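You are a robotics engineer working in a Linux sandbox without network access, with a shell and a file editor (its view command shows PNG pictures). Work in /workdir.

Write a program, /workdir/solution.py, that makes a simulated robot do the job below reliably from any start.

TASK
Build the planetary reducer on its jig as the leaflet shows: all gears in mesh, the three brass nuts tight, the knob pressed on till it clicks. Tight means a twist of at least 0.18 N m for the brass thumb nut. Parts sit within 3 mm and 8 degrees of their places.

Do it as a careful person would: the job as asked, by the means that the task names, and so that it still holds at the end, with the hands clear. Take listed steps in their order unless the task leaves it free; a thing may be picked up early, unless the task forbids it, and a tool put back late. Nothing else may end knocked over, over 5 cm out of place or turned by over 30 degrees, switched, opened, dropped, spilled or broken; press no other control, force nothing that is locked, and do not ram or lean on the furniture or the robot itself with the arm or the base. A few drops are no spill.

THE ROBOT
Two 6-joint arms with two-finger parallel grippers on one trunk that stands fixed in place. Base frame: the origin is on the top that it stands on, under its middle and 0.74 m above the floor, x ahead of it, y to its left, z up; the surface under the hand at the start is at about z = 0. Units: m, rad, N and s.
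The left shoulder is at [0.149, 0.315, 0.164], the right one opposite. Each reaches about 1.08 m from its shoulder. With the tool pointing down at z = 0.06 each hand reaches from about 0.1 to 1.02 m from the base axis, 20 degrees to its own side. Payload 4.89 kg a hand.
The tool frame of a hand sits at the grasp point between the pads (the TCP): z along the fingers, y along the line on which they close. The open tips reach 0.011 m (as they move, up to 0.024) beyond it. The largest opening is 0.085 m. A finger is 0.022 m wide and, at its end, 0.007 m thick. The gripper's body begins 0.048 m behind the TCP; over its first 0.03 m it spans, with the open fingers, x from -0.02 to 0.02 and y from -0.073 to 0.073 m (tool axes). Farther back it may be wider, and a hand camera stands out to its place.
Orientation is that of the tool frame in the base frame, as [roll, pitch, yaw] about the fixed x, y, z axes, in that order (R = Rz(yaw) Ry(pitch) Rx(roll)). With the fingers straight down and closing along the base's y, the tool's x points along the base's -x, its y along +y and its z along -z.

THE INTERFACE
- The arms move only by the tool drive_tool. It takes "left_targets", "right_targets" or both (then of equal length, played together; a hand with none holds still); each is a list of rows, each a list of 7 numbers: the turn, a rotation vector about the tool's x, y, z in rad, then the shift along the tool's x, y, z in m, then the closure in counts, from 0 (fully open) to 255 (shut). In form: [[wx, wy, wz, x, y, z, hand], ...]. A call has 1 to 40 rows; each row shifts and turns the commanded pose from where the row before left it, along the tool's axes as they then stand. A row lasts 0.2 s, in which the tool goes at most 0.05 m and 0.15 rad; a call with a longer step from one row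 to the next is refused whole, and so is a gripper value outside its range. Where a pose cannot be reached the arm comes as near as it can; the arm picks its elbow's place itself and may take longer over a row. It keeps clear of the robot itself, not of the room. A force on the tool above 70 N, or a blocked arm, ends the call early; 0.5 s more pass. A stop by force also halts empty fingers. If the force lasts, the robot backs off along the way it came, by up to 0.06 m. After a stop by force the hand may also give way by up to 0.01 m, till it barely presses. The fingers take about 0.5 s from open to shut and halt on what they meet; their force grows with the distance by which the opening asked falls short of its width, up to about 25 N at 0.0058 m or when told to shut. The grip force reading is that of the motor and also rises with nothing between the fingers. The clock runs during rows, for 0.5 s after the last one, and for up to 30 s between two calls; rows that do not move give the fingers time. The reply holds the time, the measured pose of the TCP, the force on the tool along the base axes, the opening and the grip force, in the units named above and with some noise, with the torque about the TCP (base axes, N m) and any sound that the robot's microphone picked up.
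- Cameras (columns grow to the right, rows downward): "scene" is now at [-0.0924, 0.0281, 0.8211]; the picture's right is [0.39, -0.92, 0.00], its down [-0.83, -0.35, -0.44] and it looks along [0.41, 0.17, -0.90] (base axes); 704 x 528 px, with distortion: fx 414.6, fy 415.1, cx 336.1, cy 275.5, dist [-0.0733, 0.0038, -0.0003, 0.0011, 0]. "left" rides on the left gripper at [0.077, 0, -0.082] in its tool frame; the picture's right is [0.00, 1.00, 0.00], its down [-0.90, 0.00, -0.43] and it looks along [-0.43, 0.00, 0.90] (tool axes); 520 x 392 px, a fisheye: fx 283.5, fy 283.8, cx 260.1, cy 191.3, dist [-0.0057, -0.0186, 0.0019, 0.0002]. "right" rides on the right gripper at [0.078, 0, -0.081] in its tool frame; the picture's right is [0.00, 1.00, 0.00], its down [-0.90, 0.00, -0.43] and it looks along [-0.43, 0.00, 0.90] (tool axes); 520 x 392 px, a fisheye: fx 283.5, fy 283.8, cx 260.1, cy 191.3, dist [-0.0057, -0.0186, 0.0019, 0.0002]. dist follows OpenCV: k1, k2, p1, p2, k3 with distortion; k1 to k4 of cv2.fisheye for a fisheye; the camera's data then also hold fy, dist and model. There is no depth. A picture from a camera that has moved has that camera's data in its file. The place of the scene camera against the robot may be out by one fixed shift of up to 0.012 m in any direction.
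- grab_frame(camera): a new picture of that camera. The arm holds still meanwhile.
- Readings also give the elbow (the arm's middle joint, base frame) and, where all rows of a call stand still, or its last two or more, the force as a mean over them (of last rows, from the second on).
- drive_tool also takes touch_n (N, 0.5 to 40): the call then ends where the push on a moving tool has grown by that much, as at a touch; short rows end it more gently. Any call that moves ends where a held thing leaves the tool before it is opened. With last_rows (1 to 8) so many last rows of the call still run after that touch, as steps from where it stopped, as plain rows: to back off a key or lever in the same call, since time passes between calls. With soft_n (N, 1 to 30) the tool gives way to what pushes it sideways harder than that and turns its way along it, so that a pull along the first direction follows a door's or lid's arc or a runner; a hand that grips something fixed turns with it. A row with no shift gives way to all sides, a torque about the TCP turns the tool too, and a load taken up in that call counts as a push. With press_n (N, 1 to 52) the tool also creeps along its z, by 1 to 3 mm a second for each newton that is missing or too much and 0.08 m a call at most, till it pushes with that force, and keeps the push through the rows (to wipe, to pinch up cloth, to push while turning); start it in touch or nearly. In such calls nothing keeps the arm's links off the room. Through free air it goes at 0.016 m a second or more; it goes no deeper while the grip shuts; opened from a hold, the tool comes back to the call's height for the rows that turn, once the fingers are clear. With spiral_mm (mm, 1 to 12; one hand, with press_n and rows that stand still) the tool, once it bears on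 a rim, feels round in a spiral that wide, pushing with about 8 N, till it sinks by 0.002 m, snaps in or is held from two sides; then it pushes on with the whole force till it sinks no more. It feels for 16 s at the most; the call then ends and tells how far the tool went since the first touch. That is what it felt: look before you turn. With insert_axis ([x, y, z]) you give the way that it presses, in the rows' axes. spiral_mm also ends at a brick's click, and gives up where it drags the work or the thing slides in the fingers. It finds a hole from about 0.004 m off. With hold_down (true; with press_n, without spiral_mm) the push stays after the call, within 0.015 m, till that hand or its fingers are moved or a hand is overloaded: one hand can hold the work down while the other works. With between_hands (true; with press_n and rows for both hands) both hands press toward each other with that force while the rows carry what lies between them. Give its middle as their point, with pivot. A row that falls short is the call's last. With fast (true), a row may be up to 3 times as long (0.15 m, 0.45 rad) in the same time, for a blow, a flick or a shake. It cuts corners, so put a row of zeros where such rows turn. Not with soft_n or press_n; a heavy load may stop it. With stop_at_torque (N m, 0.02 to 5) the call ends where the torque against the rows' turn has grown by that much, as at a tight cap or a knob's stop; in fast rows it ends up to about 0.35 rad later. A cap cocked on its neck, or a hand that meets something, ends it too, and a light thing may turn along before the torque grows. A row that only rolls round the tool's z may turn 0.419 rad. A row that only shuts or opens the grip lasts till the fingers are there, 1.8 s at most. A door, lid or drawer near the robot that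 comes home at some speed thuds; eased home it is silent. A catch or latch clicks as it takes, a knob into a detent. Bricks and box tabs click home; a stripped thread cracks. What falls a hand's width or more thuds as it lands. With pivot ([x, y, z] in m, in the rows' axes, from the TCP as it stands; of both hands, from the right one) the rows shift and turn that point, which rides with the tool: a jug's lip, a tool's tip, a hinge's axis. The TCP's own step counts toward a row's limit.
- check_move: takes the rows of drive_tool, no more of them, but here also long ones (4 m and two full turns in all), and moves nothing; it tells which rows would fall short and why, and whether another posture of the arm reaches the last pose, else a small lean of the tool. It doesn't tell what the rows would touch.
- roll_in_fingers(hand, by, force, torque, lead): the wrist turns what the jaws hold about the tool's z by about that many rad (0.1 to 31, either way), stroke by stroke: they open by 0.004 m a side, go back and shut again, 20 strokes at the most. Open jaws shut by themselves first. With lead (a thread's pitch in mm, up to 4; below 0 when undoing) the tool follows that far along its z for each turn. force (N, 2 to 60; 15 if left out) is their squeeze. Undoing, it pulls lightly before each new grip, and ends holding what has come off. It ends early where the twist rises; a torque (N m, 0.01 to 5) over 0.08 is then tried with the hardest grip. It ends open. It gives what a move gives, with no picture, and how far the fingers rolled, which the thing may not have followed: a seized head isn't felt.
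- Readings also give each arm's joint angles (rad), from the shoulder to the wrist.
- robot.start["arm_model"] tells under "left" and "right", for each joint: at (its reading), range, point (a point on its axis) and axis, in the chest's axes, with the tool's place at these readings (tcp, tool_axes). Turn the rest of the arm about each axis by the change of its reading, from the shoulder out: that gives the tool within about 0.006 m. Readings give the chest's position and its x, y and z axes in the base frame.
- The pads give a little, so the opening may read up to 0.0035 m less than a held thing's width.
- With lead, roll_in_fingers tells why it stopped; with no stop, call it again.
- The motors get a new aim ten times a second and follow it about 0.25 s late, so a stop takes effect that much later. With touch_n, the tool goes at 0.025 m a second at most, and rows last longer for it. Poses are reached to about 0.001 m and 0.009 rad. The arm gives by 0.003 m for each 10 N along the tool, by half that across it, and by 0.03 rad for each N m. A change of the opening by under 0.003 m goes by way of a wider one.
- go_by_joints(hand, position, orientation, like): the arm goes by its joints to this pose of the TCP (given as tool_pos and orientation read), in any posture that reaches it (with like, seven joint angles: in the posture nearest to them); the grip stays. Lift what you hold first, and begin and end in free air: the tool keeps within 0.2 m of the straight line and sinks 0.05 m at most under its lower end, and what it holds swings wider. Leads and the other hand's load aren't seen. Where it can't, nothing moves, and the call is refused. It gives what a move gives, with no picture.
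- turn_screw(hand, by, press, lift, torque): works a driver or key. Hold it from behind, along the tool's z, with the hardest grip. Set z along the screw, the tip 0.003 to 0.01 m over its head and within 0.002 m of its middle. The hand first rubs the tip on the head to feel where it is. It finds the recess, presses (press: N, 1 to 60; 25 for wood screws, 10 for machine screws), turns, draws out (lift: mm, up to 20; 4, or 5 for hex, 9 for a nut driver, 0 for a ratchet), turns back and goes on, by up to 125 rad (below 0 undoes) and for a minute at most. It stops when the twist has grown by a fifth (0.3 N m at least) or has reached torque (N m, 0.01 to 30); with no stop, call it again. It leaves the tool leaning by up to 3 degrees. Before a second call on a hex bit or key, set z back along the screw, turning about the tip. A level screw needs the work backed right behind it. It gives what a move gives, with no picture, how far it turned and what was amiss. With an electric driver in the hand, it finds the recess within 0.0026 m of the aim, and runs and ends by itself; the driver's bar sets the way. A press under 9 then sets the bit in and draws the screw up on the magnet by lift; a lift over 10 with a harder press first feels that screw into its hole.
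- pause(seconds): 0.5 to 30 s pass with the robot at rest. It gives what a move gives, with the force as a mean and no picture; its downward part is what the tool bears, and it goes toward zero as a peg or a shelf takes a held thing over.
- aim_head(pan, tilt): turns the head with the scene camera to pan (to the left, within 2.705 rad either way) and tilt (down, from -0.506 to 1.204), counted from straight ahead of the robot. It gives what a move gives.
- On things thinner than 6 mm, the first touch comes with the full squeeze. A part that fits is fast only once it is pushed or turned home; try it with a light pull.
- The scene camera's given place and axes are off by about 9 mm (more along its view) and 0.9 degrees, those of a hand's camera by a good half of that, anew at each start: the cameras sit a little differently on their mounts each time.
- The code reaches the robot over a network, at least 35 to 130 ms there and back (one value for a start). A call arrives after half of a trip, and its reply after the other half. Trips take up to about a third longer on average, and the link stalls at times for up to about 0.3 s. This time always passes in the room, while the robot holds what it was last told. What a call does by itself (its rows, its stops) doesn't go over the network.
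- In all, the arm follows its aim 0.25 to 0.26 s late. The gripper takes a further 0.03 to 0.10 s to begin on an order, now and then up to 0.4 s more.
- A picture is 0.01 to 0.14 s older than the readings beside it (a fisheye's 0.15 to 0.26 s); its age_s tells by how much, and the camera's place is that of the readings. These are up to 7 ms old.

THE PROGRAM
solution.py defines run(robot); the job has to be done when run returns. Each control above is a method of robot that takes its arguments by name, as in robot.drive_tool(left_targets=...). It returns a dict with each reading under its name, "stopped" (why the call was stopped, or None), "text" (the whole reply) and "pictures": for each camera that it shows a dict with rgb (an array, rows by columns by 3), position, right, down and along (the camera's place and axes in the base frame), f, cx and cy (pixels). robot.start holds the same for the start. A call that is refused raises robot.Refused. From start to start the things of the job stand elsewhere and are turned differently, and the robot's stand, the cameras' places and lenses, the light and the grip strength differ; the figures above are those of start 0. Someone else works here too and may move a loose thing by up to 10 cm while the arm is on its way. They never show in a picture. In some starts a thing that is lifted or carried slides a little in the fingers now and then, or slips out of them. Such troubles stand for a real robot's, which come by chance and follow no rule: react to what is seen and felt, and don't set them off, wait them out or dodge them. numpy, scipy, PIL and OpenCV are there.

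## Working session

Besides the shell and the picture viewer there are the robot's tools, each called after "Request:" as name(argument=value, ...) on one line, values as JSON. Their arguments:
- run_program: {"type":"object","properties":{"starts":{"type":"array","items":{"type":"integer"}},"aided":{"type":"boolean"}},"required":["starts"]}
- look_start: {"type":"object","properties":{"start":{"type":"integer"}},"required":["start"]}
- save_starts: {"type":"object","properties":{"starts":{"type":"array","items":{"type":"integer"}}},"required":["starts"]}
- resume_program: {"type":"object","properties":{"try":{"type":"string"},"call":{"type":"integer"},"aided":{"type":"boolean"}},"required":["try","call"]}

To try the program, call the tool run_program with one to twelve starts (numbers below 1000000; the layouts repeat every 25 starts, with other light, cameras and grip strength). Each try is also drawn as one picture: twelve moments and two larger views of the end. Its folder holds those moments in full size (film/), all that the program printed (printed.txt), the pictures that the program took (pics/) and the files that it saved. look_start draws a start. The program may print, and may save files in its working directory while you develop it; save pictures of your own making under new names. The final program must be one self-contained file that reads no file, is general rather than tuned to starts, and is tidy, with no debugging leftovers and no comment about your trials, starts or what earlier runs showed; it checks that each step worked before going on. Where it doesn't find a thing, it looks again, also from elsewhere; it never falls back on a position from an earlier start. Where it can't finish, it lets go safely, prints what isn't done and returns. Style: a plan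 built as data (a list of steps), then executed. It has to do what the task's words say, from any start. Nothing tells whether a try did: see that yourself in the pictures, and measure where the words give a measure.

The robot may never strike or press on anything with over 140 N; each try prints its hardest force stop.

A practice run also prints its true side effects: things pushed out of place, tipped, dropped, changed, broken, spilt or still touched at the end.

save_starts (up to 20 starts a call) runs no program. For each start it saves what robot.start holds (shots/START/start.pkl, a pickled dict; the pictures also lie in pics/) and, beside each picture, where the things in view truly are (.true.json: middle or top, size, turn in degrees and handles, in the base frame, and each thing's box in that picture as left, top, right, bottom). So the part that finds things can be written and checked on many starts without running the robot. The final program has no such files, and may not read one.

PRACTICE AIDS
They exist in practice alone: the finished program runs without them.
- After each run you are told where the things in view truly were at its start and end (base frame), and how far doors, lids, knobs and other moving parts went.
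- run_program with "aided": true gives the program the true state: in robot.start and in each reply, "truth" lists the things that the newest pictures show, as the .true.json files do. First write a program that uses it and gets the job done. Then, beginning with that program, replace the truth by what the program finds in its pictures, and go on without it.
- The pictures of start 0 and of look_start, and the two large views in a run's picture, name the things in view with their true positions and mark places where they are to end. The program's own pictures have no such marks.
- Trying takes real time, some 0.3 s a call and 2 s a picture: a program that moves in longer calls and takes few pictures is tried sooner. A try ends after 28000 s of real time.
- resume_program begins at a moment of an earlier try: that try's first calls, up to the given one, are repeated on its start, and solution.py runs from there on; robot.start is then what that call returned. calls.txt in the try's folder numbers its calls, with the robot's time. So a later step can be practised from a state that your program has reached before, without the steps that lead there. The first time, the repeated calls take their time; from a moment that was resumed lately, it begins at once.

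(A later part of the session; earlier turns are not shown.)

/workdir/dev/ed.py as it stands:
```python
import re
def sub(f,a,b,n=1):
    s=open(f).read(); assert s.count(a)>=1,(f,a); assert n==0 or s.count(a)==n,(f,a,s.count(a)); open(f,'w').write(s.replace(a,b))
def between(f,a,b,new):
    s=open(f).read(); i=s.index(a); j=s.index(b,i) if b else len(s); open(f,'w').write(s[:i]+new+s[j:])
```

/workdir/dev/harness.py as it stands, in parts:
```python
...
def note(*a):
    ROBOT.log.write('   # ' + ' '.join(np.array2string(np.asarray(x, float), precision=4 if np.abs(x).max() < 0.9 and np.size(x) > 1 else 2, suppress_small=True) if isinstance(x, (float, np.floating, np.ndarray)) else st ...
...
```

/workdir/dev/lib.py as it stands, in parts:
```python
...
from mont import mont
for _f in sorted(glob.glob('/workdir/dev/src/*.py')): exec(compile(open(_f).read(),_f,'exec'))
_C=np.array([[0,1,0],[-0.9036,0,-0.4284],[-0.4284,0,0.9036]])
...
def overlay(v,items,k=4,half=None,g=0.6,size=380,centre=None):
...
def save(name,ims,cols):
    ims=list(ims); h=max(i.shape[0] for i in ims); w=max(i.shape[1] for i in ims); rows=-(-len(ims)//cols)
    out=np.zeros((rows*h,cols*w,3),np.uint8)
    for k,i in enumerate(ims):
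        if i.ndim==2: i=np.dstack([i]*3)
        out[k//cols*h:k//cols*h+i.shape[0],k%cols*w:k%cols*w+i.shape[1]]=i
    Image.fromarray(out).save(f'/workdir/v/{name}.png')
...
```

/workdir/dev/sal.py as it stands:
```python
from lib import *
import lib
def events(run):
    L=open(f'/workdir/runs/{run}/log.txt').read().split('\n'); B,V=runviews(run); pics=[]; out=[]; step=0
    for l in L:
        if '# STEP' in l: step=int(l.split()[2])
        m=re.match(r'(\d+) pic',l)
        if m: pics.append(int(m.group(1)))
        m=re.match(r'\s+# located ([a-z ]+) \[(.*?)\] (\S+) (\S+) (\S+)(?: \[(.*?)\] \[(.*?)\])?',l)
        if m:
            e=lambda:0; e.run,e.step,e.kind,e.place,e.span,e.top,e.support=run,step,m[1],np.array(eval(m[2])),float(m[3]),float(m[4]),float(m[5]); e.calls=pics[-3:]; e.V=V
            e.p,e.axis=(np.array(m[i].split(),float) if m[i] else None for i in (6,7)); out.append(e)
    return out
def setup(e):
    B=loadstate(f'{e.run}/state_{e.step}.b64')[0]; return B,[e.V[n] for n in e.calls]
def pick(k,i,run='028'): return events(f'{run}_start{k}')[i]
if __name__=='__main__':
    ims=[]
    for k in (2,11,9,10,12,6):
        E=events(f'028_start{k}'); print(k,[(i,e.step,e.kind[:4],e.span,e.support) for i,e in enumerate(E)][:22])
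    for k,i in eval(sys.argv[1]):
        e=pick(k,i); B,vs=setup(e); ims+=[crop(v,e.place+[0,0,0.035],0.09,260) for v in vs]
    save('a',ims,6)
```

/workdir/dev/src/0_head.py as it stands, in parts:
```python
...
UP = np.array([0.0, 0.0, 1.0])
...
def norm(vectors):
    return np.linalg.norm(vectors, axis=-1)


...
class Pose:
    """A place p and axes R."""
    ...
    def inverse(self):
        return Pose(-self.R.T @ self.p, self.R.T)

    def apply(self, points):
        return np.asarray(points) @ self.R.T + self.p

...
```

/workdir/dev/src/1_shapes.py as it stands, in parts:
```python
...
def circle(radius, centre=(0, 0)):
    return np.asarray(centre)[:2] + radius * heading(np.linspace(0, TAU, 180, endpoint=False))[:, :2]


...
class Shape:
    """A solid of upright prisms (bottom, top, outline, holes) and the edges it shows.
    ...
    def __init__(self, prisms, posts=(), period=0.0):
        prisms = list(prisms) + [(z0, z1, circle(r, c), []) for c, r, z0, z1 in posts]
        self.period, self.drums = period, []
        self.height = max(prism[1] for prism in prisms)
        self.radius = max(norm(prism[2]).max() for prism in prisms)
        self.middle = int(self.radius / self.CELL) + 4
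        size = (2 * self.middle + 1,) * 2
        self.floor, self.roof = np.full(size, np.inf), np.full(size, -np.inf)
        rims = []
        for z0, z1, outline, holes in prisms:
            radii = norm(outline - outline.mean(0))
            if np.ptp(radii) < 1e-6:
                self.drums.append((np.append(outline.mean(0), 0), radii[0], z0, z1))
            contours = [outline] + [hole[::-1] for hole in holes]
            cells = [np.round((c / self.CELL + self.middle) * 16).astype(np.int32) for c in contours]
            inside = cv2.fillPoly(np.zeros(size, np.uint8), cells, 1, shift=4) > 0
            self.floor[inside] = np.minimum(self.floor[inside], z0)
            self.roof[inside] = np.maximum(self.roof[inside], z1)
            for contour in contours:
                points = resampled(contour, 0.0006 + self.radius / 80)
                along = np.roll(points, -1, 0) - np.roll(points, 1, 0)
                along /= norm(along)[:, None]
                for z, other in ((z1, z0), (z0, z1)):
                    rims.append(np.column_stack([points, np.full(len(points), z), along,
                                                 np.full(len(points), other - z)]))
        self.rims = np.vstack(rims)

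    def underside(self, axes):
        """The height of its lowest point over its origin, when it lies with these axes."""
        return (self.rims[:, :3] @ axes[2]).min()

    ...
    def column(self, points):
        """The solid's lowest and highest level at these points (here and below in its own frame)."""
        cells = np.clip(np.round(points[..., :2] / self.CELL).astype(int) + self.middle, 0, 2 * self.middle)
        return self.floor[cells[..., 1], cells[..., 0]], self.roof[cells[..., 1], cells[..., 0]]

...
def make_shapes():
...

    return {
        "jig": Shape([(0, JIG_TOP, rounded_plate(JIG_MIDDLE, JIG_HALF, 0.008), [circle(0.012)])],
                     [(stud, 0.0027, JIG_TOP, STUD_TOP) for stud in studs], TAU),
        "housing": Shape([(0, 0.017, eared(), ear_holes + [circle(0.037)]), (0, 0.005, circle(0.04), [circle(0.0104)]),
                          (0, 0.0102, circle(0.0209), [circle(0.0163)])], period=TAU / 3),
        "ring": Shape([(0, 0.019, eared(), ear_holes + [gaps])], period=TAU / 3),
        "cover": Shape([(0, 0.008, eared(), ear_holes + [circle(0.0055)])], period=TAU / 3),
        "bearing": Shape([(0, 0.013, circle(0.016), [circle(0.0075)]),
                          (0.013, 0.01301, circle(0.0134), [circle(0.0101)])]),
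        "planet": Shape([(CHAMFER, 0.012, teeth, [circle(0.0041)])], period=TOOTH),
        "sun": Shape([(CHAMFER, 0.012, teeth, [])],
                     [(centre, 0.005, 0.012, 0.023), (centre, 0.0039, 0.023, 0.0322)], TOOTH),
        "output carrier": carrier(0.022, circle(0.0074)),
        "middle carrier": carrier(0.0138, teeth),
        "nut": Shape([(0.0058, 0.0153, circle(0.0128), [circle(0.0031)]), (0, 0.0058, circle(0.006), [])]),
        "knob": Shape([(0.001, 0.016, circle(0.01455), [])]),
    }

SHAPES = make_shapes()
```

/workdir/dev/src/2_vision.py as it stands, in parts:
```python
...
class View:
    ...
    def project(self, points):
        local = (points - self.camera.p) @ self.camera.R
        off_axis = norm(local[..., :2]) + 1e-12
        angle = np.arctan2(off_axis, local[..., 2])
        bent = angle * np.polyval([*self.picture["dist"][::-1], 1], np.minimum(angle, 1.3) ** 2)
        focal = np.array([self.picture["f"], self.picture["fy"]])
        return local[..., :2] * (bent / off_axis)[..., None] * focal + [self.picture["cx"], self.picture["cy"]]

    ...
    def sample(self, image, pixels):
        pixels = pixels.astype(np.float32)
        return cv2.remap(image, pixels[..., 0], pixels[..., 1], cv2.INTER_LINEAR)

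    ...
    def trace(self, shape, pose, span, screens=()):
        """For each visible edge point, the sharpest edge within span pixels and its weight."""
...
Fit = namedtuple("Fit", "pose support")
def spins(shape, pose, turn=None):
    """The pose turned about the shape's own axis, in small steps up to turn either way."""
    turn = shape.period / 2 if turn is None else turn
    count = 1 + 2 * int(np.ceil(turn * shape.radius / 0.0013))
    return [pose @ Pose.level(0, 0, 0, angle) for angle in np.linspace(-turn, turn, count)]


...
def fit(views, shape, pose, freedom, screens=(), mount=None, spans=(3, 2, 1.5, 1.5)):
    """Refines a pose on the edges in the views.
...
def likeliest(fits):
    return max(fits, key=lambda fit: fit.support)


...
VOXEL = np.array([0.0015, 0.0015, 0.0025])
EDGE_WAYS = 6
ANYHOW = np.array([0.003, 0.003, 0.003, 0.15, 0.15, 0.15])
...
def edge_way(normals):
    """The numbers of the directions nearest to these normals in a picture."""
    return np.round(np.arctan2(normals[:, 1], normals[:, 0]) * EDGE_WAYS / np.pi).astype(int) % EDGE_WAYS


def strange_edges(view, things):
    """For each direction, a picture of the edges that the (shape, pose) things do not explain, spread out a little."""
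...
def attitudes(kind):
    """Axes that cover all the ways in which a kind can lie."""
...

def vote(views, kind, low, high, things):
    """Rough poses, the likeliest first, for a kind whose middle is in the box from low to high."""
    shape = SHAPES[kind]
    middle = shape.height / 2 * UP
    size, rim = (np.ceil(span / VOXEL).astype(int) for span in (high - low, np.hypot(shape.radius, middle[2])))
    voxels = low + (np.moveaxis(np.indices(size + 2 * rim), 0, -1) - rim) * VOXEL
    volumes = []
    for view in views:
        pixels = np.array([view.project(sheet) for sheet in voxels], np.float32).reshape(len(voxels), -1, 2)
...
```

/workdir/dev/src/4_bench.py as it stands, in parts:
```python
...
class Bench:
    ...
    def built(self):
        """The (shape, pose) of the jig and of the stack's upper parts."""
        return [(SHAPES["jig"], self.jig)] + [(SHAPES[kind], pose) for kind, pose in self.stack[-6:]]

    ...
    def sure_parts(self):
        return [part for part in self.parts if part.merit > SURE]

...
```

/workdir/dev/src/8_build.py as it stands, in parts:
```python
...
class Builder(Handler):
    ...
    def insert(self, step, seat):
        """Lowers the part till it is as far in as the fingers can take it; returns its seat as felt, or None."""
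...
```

View /workdir/v/a.png

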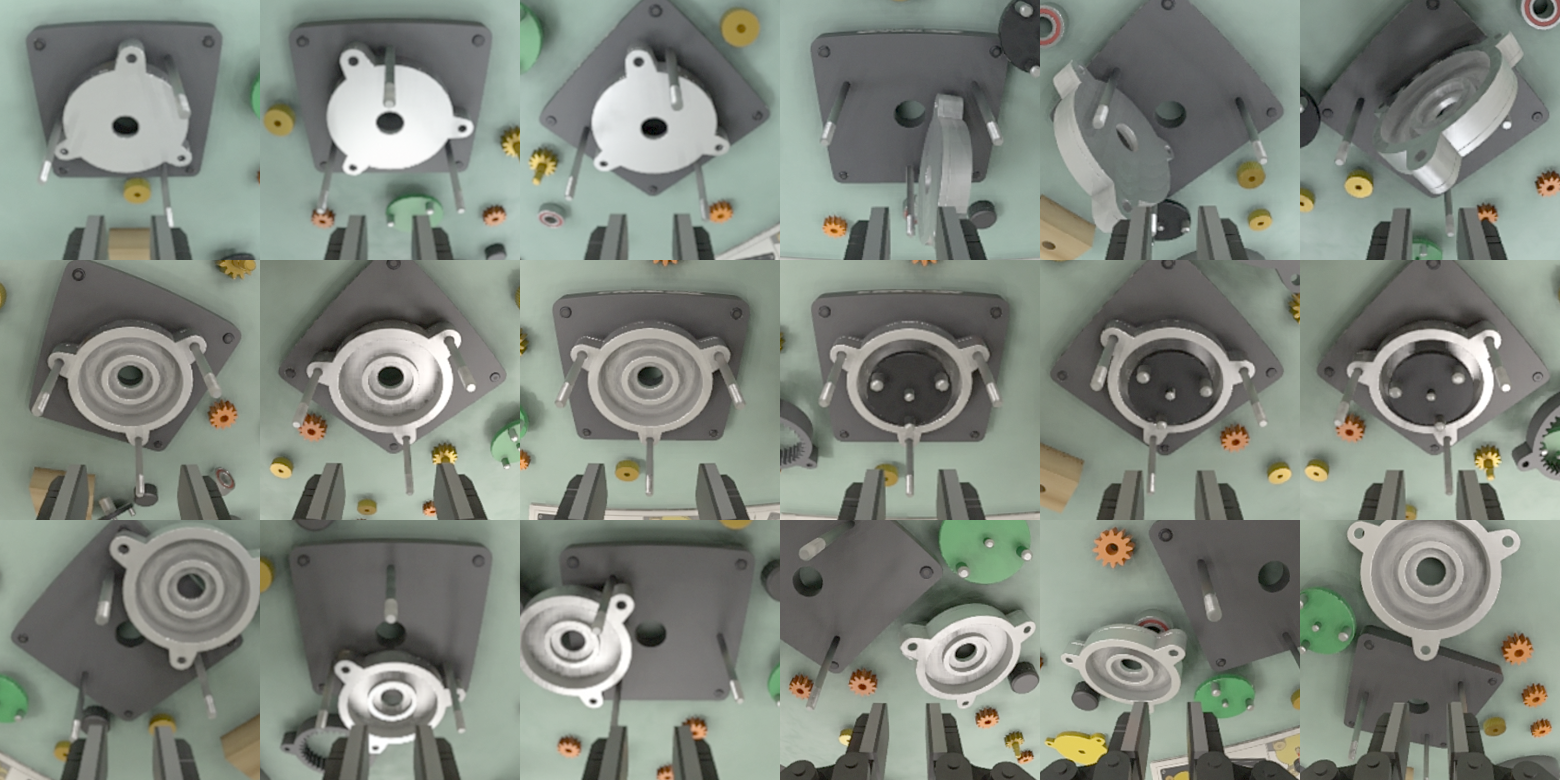

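```bash
cd /workdir; f=runs/028_start9/log.txt; grep -n -B4 'left the tool' $f | grep -v ' pic ' | sed 's/  */ /g; s/ F\[.*\] w/ w/; s/soft_n: 20/S/; s/stopped in //; s/: the held.*//' | cut -c1-120; echo; grep -n -B9 -m2 'missed the planet' $f | grep -v ' pic ' | sed 's/  */ /g; s/ T\[.*\] w/ w/; s/soft_n: 20/S/; s/stopped in //' | cut -c1-150 | head -12; for k in 9 10; do grep -E '# (grip planet|relay|located planet)' runs/028_start$k/log.txt | sed 's/  */ /g' | tail -$([ $k = 9 ] && echo 14 || echo 18) | head -5 | cut -c1-130; done
```

```text
226-140 t409.5 {right: 2 touch_n: 4 S} p[152.8 245.2 29.5] o[179.9 0.3 58.3] w0.0415 
227-141 t410.5 {right: 2 touch_n: 4 S} p[154.3 245.1 29.4] o[179.9 0.3 58.3] w0.0415 
228-142 t412.1 {right: 1} p[154.2 245.1 29.4] o[179.9 0.3 58.3] w0.0317 
229- # grip bearing 0.03 [-0.17 -0.55 29.4 ] [ 0. 0. 29.9]
230:143 t414.5 {right: 4 S} p[154.3 244.9 59.2] o[-180.0 0.2 58.3] w0.0 row 4
--
356-224 t620.6 {right: 10 touch_n: 6 S} p[318.3 156.4 93.0] o[-174.3 -43.9 124.2] w0.0175 
357-225 t622.1 {right: 4 touch_n: 4 S} p[312.3 161.4 85.4] o[-174.3 -43.9 124.2] w0.0175 
358-226 t623.1 {right: 1} p[311.8 160.9 85.4] o[-174.3 -44.0 124.2] w0.008 
359- # grip output carrier 0.01 [-15.37 0.75 60.16] [-15.65 0. 59.97]
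360:227 t625.8 {right: 11 S touch_n: 14} p[311.8 161.5 128.0] o[-174.3 -43.9 124.2] w0.0 row 7
--
454-285 t782.5 {left: 4 S} p[256.7 471.3 62.5] o[-179.9 14.5 34.5] w0.0109 
455-286 t783.5 {left: 2} p[256.7 471.3 62.4] o[-179.8 14.5 34.5] w0.0109 
457- # in hand 0.78 0.81 True [-0.4222 -0.1571 -0.508 ] [ 0.5688 -0.3655 -0.0007]
458:288 t786.9 {left: 40} p[270.3 467.3 123.8] o[174.2 13.1 9.5] w0.0 row 8 (left hand)

666- # hold merit 0.01
667-421 t1125.1 {right: 1} p[427.5 37.3 86.1] o[179.9 0.1 -157.4] F[0.05 -0.42 -0.25] w0.0358 
668-422 t1127.0 {right: 6} p[404.9 26.4 76.5] o[179.9 0.1 -166.4] F[-0.28 0.12 -0.01] w0.0358 
670- # examine planet 1. [0.4048 0.0271 0. ] {'planet': 0.83} [0.4051 0.0273 0. ] [-1.48 0. ]
671-424 t1130.2 {right: 11 touch_n: 6 S} p[406.2 27.4 41.7] o[179.8 0.1 -166.4] F[0.6 -0.9 1.8] w0.0358 row 11: touch
672- # grip planet 0.04 [ 0.66 0.26 41.7 ] [ 0. 0. 30.86]
673-425 t1131.0 {right: 1} p[406.2 27.4 41.7] o[179.9 0.1 -166.4] F[0.46 -0.07 0.9] w0.0358 
674-426 t1133.7 {right: 10 touch_n: 6 S} p[405.2 26.4 75.9] o[179.9 0.1 -166.4] F[0.5 -0.3 0.5] w0.0358 
675: # TROUBLE the fingers missed the planet
--
679- # hold merit 0.01
680-429 t1137.3 {right: 1} p[426.6 36.3 85.0] o[179.9 0.1 -157.5] F[0.05 0.39 -0.13] w0.0358 
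 # relay right 0. 0. 0.03
 # grip planet 0.04 [-0.35 0.88 30.49] [ 0. 0. 30.86]
 # located planet [0.2927, 0.1799, 0.0] 0.07 0.11 0.71 [0.2792 0.1799 0.0442] [ 0.1828 -0.5035 0.8445]
 # relay right -0. 0. 0.03
 # grip planet 0. [-0.09 2.66 34.29] [ 0. 0. 30.86]
 # relay right -0. 45.84 0.03
 # grip planet 0.04 [-6.34 -0.58 33.86] [-6.23 -0. 29.91]
 # located planet [0.2933, 0.2799, 0.0] 0.07 0.11 0.76 [0.309 0.2971 0.0375] [-0. 0.01 1. ]
 # relay left -0. 28.65 0.03
 # grip planet 0.04 [-2.19 0.03 35.35] [-3.36 0. 30. ]
```

```bash
cd /workdir; cat > /tmp/p6.py <<'E'
import sys; sys.path.insert(0,'/workdir/dev')
from ed import *
S='/workdir/dev/src/'
f=S+'1_shapes.py'
sub(f,'''        self.rims = np.vstack(rims)
''','''        rims = np.vstack(rims)
        beside = rims[:, :3] + np.column_stack([0.0006 * rims[:, 4], -0.0006 * rims[:, 3], 0.01 * rims[:, 5]])
        floor, roof = self.column(beside)
        self.rims = rims[(beside[:, 2] < floor) | (beside[:, 2] > roof)]
''')
sub(f,'''        "bearing": Shape([(0, 0.013, circle(0.016), [circle(0.0075)]),
                          (0.013, 0.01301, circle(0.0134), [circle(0.0101)])]),
''','''        "bearing": Shape([(0, 0.013, circle(0.016), [circle(0.0075)]),
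                          (-0.00001, 0.01301, circle(0.0134), [circle(0.0101)])]),
''')
f=S+'2_vision.py'
between(f,'def vote(',None,'''def buried(points, things):
    """Which points are well below the top of one of the things."""
    under = np.zeros(points.shape[:-1], bool)
    for shape, pose in things:
        local = pose.inverse().apply(points)
        under |= local[..., 2] < shape.column(local)[1] - 0.003
    return under


def vote(views, kind, low, high, things):
    """Rough poses, the likeliest first, for a kind whose middle is in the box from low to high.

    The pictures' edges are cast into the box; each attitude's edge points then add up what they meet there.
    """
    shape = SHAPES[kind]
    middle = shape.height / 2 * UP
    size, rim = (np.ceil(span / VOXEL).astype(int) for span in (high - low, np.hypot(shape.radius, middle[2])))
    pictures = [strange_edges(view, things) for view in views]
    volumes = np.zeros((len(views), EDGE_WAYS, *(size + 2 * rim)[::-1]), np.uint8)
    for level in range(volumes.shape[2]):
        rows, columns = np.indices(volumes.shape[3:])
        points = low + (np.dstack([columns, rows, 0 * rows + level]) - rim) * VOXEL
        free = ~buried(points, things) & (points[..., 2] > -VOXEL[2])
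        for view, edges, volume in zip(views, pictures, volumes):
            pixels = view.project(points)
            volume[:, level] = [free * view.sample(edge, pixels) for edge in edges]
    found, centre = [], (low + high) / 2
    for axes in attitudes(kind):
        score = np.zeros(size[::-1], np.uint16)
        for view, volume in zip(views, volumes):
            points, along, outline = shape.edges((view.camera.p - centre) @ axes + middle)
            weights = np.cumsum(np.where(outline, 1, 0.4))
            pick = np.searchsorted(weights, np.linspace(0, weights[-1], 50, endpoint=False))
            points, along = (points[pick] - middle) @ axes.T, along[pick] @ axes.T
            ahead = view.project(centre + points + 0.0002 * along) - view.project(centre + points)
            for (x, y, z), way in zip(np.round(points / VOXEL).astype(int) + rim, edge_way(ahead[:, ::-1] * [1, -1])):
                score += volume[way, z:z + size[2], y:y + size[1], x:x + size[0]]
        place = low + VOXEL * np.unravel_index(score.argmax(), score.shape)[::-1]
        found.append(Fit(Pose(place - axes @ middle, axes), score.max()))
    return [found.pose for found in sorted(found, key=lambda found: found.support, reverse=True)]


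def locate(views, kind, low, high, things):
    """The best fit, in all views at once, of a kind that lies among the things with its middle in a box."""
    shape, tried, fits = SHAPES[kind], [], [Fit(None, 0.0)]
    middle = shape.height / 2 * UP
    alike = [pose.apply(middle) for other, pose in things if other is shape]
    for pose in vote(views, kind, low, high, things):
        if len(tried) > 11 or fits[-1].support > 0.78:
            break
        if sum(norm(pose.p - other.p) < 0.006 and pose.R[:, 2] @ other.R[:, 2] > 0.92 for other in tried) > 1:
            continue
        tried.append(pose)
        try:
            for spans in ((5, 4, 3), (3, 2, 1.5, 1.5)):
                pose = max(spins(shape, pose)[::1 + (spans[0] > 3)],
                           key=lambda pose: sum(view.trace(shape, pose, 3).weight.mean() for view in views))
                pose, backing = fit(views, shape, pose, ANYHOW, things, spans=spans)
        except Trouble:
            continue
        rims = pose.apply(shape.rims[:, :3])
        note("candidate", backing, pose.p, pose.R[:, 2], buried(rims, things).mean())  # DEV
        if (buried(rims, things).mean() < 0.15 and rims[:, 2].min() > -0.003
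                and all(norm(pose.apply(middle) - other) > 0.01 for other in alike)):
            fits.append(Fit(pose, backing))
    return likeliest(fits)
''')
E
python3 /tmp/p6.py; cat > dev/e8.py <<'E'
from sal import *
def run(e,verbose=False):
    B,vs=setup(e); place=e.place
    things=B.bench.built()+[(SHAPES[p.kind],p.pose) for p in B.bench.sure_parts() if norm(p.middle-place)<e.span+0.05 and p.kind!=e.kind]
    rows=[]; lib.note=lambda *a: rows.append(a)
    c=place-[e.span,e.span,0]; t=time.time(); f=locate(vs,e.kind,c,c+[2*e.span,2*e.span,e.top],things)
    best=max(range(len(rows)),key=lambda i:rows[i][1]) if rows else -1
    print(e.run[4:],e.kind[:7],e.span,'was',e.support,'now %.2f'%f.support,*([f.pose.p.round(3),f.pose.R[:,2].round(2)] if f.pose else []),'rank',best,'/',len(rows),'%.0fs'%(time.time()-t),flush=True)
    if verbose:
        for r in rows: print('    ',round(r[1],2),r[2].round(3),r[3].round(2),round(r[4],2))
    return B,vs,f,things
if __name__=='__main__':
    ims=[]
    for a in eval(sys.argv[1]):
        e=pick(*a); B,vs,f,things=run(e,len(sys.argv)>3)
        if f.pose: ims+=[overlay(v,[(SHAPES[e.kind],f.pose,things)],size=260) for v in vs]
    save(sys.argv[2],ims,6)
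E
(dev/py e8.py "[(2,0),(11,0),(12,0),(6,0)]" a > /tmp/o1 2>&1 &  dev/py e8.py "[(9,0),(9,3),(9,4),(9,6),(9,8),(9,10),(10,0),(10,2)]" b > /tmp/o2 2>&1; wait); cat /tmp/o1 /tmp/o2
```

```text
start2 housing 0.12 was 0.24 now 0.75 [0.296 0.08  0.031] [-0.  0. -1.] rank 2 / 11 63s
start11 housing 0.12 was 0.44 now 0.76 [0.319 0.292 0.058] [0.15 0.99 0.  ] rank 0 / 12 63s
start12 housing 0.12 was 0.37 now 0.75 [0.235 0.179 0.016] [ 0.05 -0.03  1.  ] rank 0 / 12 61s
start6 housing 0.12 was 0.3 now 0.25 [0.316 0.167 0.028] [ 0.04 -0.38  0.93] rank 10 / 12 59s
start9 bearing 0.08 was 0.56 now 0.46 [0.292 0.175 0.029] [-0.46 -0.27  0.85] rank 5 / 12 9s
start9 bearing 0.02 was 0.66 now 0.59 [0.145 0.256 0.015] [0.07 1.   0.02] rank 2 / 12 5s
start9 output  0.09 was 0.73 now 0.73 [0.289 0.184 0.031] [ 0.55 -0.65  0.52] rank 0 / 12 36s
start9 ring 0.12 was 0.44 now 0.25 [0.352 0.059 0.02 ] [0.49 0.01 0.87] rank 4 / 12 58s
start9 planet 0.07 was 0.7 now 0.69 [0.278 0.18  0.044] [ 0.19 -0.51  0.84] rank 1 / 12 12s
start9 planet 0.07 was 0.82 now 0.82 [0.275 0.179 0.037] [0.01 0.01 1.  ] rank 0 / 1 7s
start10 bearing 0.08 was 0.46 now 0.38 [0.293 0.28  0.019] [-0.08  0.11  0.99] rank 9 / 12 9s
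start10 planet 0.07 was 0.74 now 0.74 [0.309 0.297 0.037] [-0.  0.  1.] rank 0 / 12 11s
```

```bash
cd /workdir; ls; wc -l dev/src/*; cat dev/src/0_head.py dev/src/1_shapes.py
```

```text
dev
pics
runs
shots
solution.py
start0
v
   118 dev/src/0_head.py
   162 dev/src/1_shapes.py
   302 dev/src/2_vision.py
   206 dev/src/3_robot.py
   136 dev/src/3a_spotting.py
   186 dev/src/4_bench.py
   241 dev/src/5_arm.py
   201 dev/src/6_scout.py
   286 dev/src/7_handle.py
   374 dev/src/8_build.py
  2212 total
"""Builds the planetary reducer on its jig, in the leaflet's order.

The hand cameras survey the bench and are calibrated on the jig.  Every part is
located by fitting its outline to a close picture, measured again in the fingers
and put in under force guard.  Its height and a last picture show whether it sits.
Units are m, rad and N; places are in the base frame unless a name says otherwise.
"""
from collections import namedtuple
from dataclasses import dataclass
from itertools import islice

import cv2
import numpy as np
from scipy.optimize import least_squares
from scipy.spatial.transform import Rotation

TAU = 2 * np.pi
UP = np.array([0.0, 0.0, 1.0])


class Trouble(Exception):
    """Something did not go as planned; the step may be tried again."""


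class Blocked(Trouble):
    """A move has no clear way, or was stopped on it."""


class Missing(Trouble):
    """A thing was not found, wherever the cameras looked."""


class Stuck(Trouble):
    """The part in the fingers does not come free."""


class Slipped(Trouble):
    """The part is no longer in the fingers."""


# ---------------------------------------------------------------- geometry

def wrap(angle, period=TAU):
    return (angle + period / 2) % period - period / 2


def heading(angle):
    """Level unit vector, or vectors, at this angle from the base's x."""
    angle = np.asarray(angle, float)
    return np.stack([np.cos(angle), np.sin(angle), np.zeros_like(angle)], -1)


def turned(vector):
    return Rotation.from_rotvec(vector).as_matrix()


def tipped(tilt, toward):
    """Upright axes, tilted toward a heading."""
    return turned(tilt * heading(toward + TAU / 4))


def pointing_down(yaw, lean=0.0):
    """Tool axes with the camera looking toward yaw and the fingers leaning that way."""
    return turned(yaw * UP) @ turned([0, -lean, 0]) @ np.diag([-1.0, 1.0, -1.0])


def norm(vectors):
    return np.linalg.norm(vectors, axis=-1)


@dataclass
class Pose:
    """A place p and axes R."""
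    p: np.ndarray
    R: np.ndarray

    @staticmethod
    def level(x, y, z, yaw=0.0):
        return Pose(np.array([x, y, z], float), turned(yaw * UP))

    @property
    def yaw(self):
        return np.arctan2(self.R[1, 0], self.R[0, 0])

    @property
    def tilt(self):
        return np.arccos(np.clip(self.R[2, 2], -1, 1))

    def __matmul__(self, other):
        return Pose(self.p + self.R @ other.p, self.R @ other.R)

    def inverse(self):
        return Pose(-self.R.T @ self.p, self.R.T)

    def apply(self, points):
        return np.asarray(points) @ self.R.T + self.p

    def shifted(self, by):
        return Pose(self.p + by, self.R)

    def at_height(self, z):
        return self.shifted((z - self.p[2]) * UP)

    def spun(self, angle, about=None):
        """Turned about the upright line through a point, or through its own place."""
        about = self.p if about is None else about
        spin = turned(angle * UP)
        return Pose(about + spin @ (self.p - about), spin @ self.R)


def line(start, end, step=0.03, turn=0.13):
    """Evenly spaced poses on the straight way to end, without start."""
    spin = Rotation.from_matrix(start.R.T @ end.R).as_rotvec()
    count = int(np.ceil(max(norm(end.p - start.p) / step, norm(spin) / turn, 1e-9)))
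    return [Pose(start.p + (end.p - start.p) * s, start.R @ turned(spin * s))
            for s in np.arange(1, count + 1) / count]


# ---------------------------------------------------------------- the kit

STUD_RADIUS, PIN_RADIUS = 0.052, 0.024
STUD_TOP, JIG_TOP = 0.085, 0.014
MAT = 0.002  # the bench's mat hides this much of what stands on it
JIG_MIDDLE, JIG_HALF = np.array([0.0039, 0.0]), np.array([0.066, 0.068])
THIRDS = np.arange(3) * TAU / 3
TOOTH, RING_TOOTH = TAU / 12, TAU / 36
CHAMFER = 0.0013  # a gear's teeth reach their full length this far above its underside


def resampled(polygon, spacing=0.0008):
    closed = np.vstack([polygon, polygon[:1]])
    run = np.concatenate([[0], np.cumsum(norm(np.diff(closed, axis=0)))])
    at = np.linspace(0, run[-1], int(run[-1] / spacing), endpoint=False)
    return np.stack([np.interp(at, run, closed[:, i]) for i in (0, 1)], -1)


def circle(radius, centre=(0, 0)):
    return np.asarray(centre)[:2] + radius * heading(np.linspace(0, TAU, 180, endpoint=False))[:, :2]


def toothed(count, flank):
    """Outline with a tooth along x; flank lists (radius, half width) from root to tip."""
    side = [(r, half / r) for r, half in flank]
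    tooth = [(r, -a) for r, a in side] + side[::-1]
    return np.array([r * heading(a + k * TAU / count)[:2] for k in range(count) for r, a in tooth])


def rounded_plate(middle, half, radius):
    corners = middle + np.array([[1, 1], [-1, 1], [-1, -1], [1, -1]]) * (half - radius)
    return np.vstack([circle(radius, corner)[45 * k:45 * k + 45] for k, corner in enumerate(corners)])


def eared():
    """The round outline with three ears, one along x, that housing, rings and cover share."""
    end = [STUD_RADIUS, 0] + 0.008 * heading(np.linspace(-1.38, 1.38, 25))[:, :2]
    third = np.vstack([end, 0.044 * heading(np.linspace(0.225, TAU / 3 - 0.225, 60))[:, :2]])
    return np.vstack([third @ turned(a * UP)[:2, :2].T for a in THIRDS])


class Shape:
    """A solid of upright prisms (bottom, top, outline, holes) and the edges it shows.

    posts are round prisms (centre, radius, bottom, top).
    period is the turn after which the solid looks the same; 0 for a round one.
    """
    CELL = 0.00025

    def __init__(self, prisms, posts=(), period=0.0):
        prisms = list(prisms) + [(z0, z1, circle(r, c), []) for c, r, z0, z1 in posts]
        self.period, self.drums = period, []
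        self.height = max(prism[1] for prism in prisms)
        self.radius = max(norm(prism[2]).max() for prism in prisms)
        self.middle = int(self.radius / self.CELL) + 4
        size = (2 * self.middle + 1,) * 2
        self.floor, self.roof = np.full(size, np.inf), np.full(size, -np.inf)
        rims = []
        for z0, z1, outline, holes in prisms:
            radii = norm(outline - outline.mean(0))
            if np.ptp(radii) < 1e-6:
                self.drums.append((np.append(outline.mean(0), 0), radii[0], z0, z1))
            contours = [outline] + [hole[::-1] for hole in holes]
            cells = [np.round((c / self.CELL + self.middle) * 16).astype(np.int32) for c in contours]
            inside = cv2.fillPoly(np.zeros(size, np.uint8), cells, 1, shift=4) > 0
            self.floor[inside] = np.minimum(self.floor[inside], z0)
            self.roof[inside] = np.maximum(self.roof[inside], z1)
            for contour in contours:
                points = resampled(contour, 0.0006 + self.radius / 80)
                along = np.roll(points, -1, 0) - np.roll(points, 1, 0)
                along /= norm(along)[:, None]
                for z, other in ((z1, z0), (z0, z1)):
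                    rims.append(np.column_stack([points, np.full(len(points), z), along,
                                                 np.full(len(points), other - z)]))
        rims = np.vstack(rims)
        beside = rims[:, :3] + np.column_stack([0.0006 * rims[:, 4], -0.0006 * rims[:, 3], 0.01 * rims[:, 5]])
        floor, roof = self.column(beside)
        self.rims = rims[(beside[:, 2] < floor) | (beside[:, 2] > roof)]

    def underside(self, axes):
        """The height of its lowest point over its origin, when it lies with these axes."""
        return (self.rims[:, :3] @ axes[2]).min()

    def top_near(self, point):
        """The highest rim that shut fingertips meet over this point."""
        return self.rims[norm(self.rims[:, :2] - point[:2]) < 0.016, 2].max()

    def column(self, points):
        """The solid's lowest and highest level at these points (here and below in its own frame)."""
        cells = np.clip(np.round(points[..., :2] / self.CELL).astype(int) + self.middle, 0, 2 * self.middle)
        return self.floor[cells[..., 1], cells[..., 0]], self.roof[cells[..., 1], cells[..., 0]]

    def gaps(self, points):
        """How far the points are from the solid and from the room under it."""
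        rims = self.rims[self.rims[:, 5] < 0][::2]
        aside = norm(points[..., None, :2] - rims[:, :2])
        above = np.maximum(points[..., None, 2] - rims[:, 2], 0)
        return np.minimum(np.hypot(aside, above).min(-1), points[..., 2] - self.column(points)[1])

    def covers(self, points, eye):
        """Which points the solid hides from the eye."""
        rays = (eye - points) / norm(eye - points)[:, None]
        depth = np.where(rays[:, 2] > 0, self.height - points[:, 2], points[:, 2])
        reach = np.clip(depth / (np.abs(rays[:, 2]) + 1e-6), 0, 2 * self.radius + self.height)
        shares = np.linspace(0.01, 1, 12 + int(self.height / 0.003))[:, None, None]
        way = points + shares * rays * reach[:, None]
        floor, roof = self.column(way)
        return ((floor + 1e-5 < way[..., 2]) & (way[..., 2] < roof - 1e-5)).any(0)

    def edges(self, eye):
        """Points and directions of the edges seen from the eye, and which are outlines."""
        points, wall = self.rims[:, :3], self.rims[:, 5]
        along = np.column_stack([self.rims[:, 3:5], np.zeros(len(wall))])
        outward = np.cross(along, UP)
        rays = eye - points
        wall_seen = (outward * rays).sum(1) * np.abs(wall) / (rays * rays).sum(1)
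        outline = (wall_seen < 0) == (wall * rays[:, 2] < 0)
        keep = outline | (wall_seen > 0.014)
        found = [(points[keep], along[keep], outward[keep], outline[keep])]
        for centre, radius, z0, z1 in self.drums:
            across = np.cross(eye - centre, UP)
            across /= norm(across) + 1e-9
            axis = centre + np.arange(z0 + 0.001, z1 - 0.001, 0.001)[:, None] * UP
            ones = np.ones((len(axis), 1))
            found += [(axis + radius * out, ones * UP, ones * out, ones[:, 0] > 0) for out in (across, -across)]
        points, along, outward, outline = (np.concatenate(column) for column in zip(*found))
        seen = ~self.covers(points + 0.0004 * outward, eye)
        return points[seen], along[seen], outline[seen]


def make_shapes():
    centre = np.zeros(3)
    studs, pins = STUD_RADIUS * heading(THIRDS), PIN_RADIUS * heading(THIRDS)
    ear_holes = [circle(0.0033, stud) for stud in studs]
    teeth = toothed(12, [(0.0099, 0.00185), (0.0116, 0.00155), (0.0133, 0.0008)])
    gaps = toothed(36, [(0.0345, 0.00223), (0.038, 0.00076)]) @ turned(RING_TOOTH / 2 * UP)[:2, :2]

    def carrier(disc, below):
        top = disc + 0.0052
        posts = [(pin, 0.0039, top, top + 0.0098) for pin in pins] + [(centre, 0.0026, top, top + 0.006)]
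        return Shape([(disc, top, circle(0.0292), []), (0, disc, below, [])], posts, TAU / 3)

    return {
        "jig": Shape([(0, JIG_TOP, rounded_plate(JIG_MIDDLE, JIG_HALF, 0.008), [circle(0.012)])],
                     [(stud, 0.0027, JIG_TOP, STUD_TOP) for stud in studs], TAU),
        "housing": Shape([(0, 0.017, eared(), ear_holes + [circle(0.037)]), (0, 0.005, circle(0.04), [circle(0.0104)]),
                          (0, 0.0102, circle(0.0209), [circle(0.0163)])], period=TAU / 3),
        "ring": Shape([(0, 0.019, eared(), ear_holes + [gaps])], period=TAU / 3),
        "cover": Shape([(0, 0.008, eared(), ear_holes + [circle(0.0055)])], period=TAU / 3),
        "bearing": Shape([(0, 0.013, circle(0.016), [circle(0.0075)]),
                          (-0.00001, 0.01301, circle(0.0134), [circle(0.0101)])]),
        "planet": Shape([(CHAMFER, 0.012, teeth, [circle(0.0041)])], period=TOOTH),
        "sun": Shape([(CHAMFER, 0.012, teeth, [])],
                     [(centre, 0.005, 0.012, 0.023), (centre, 0.0039, 0.023, 0.0322)], TOOTH),
        "output carrier": carrier(0.022, circle(0.0074)),
        "middle carrier": carrier(0.0138, teeth),
        "nut": Shape([(0.0058, 0.0153, circle(0.0128), [circle(0.0031)]), (0, 0.0058, circle(0.006), [])]),
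        "knob": Shape([(0.001, 0.016, circle(0.01455), [])]),
    }


SHAPES = make_shapes()
```

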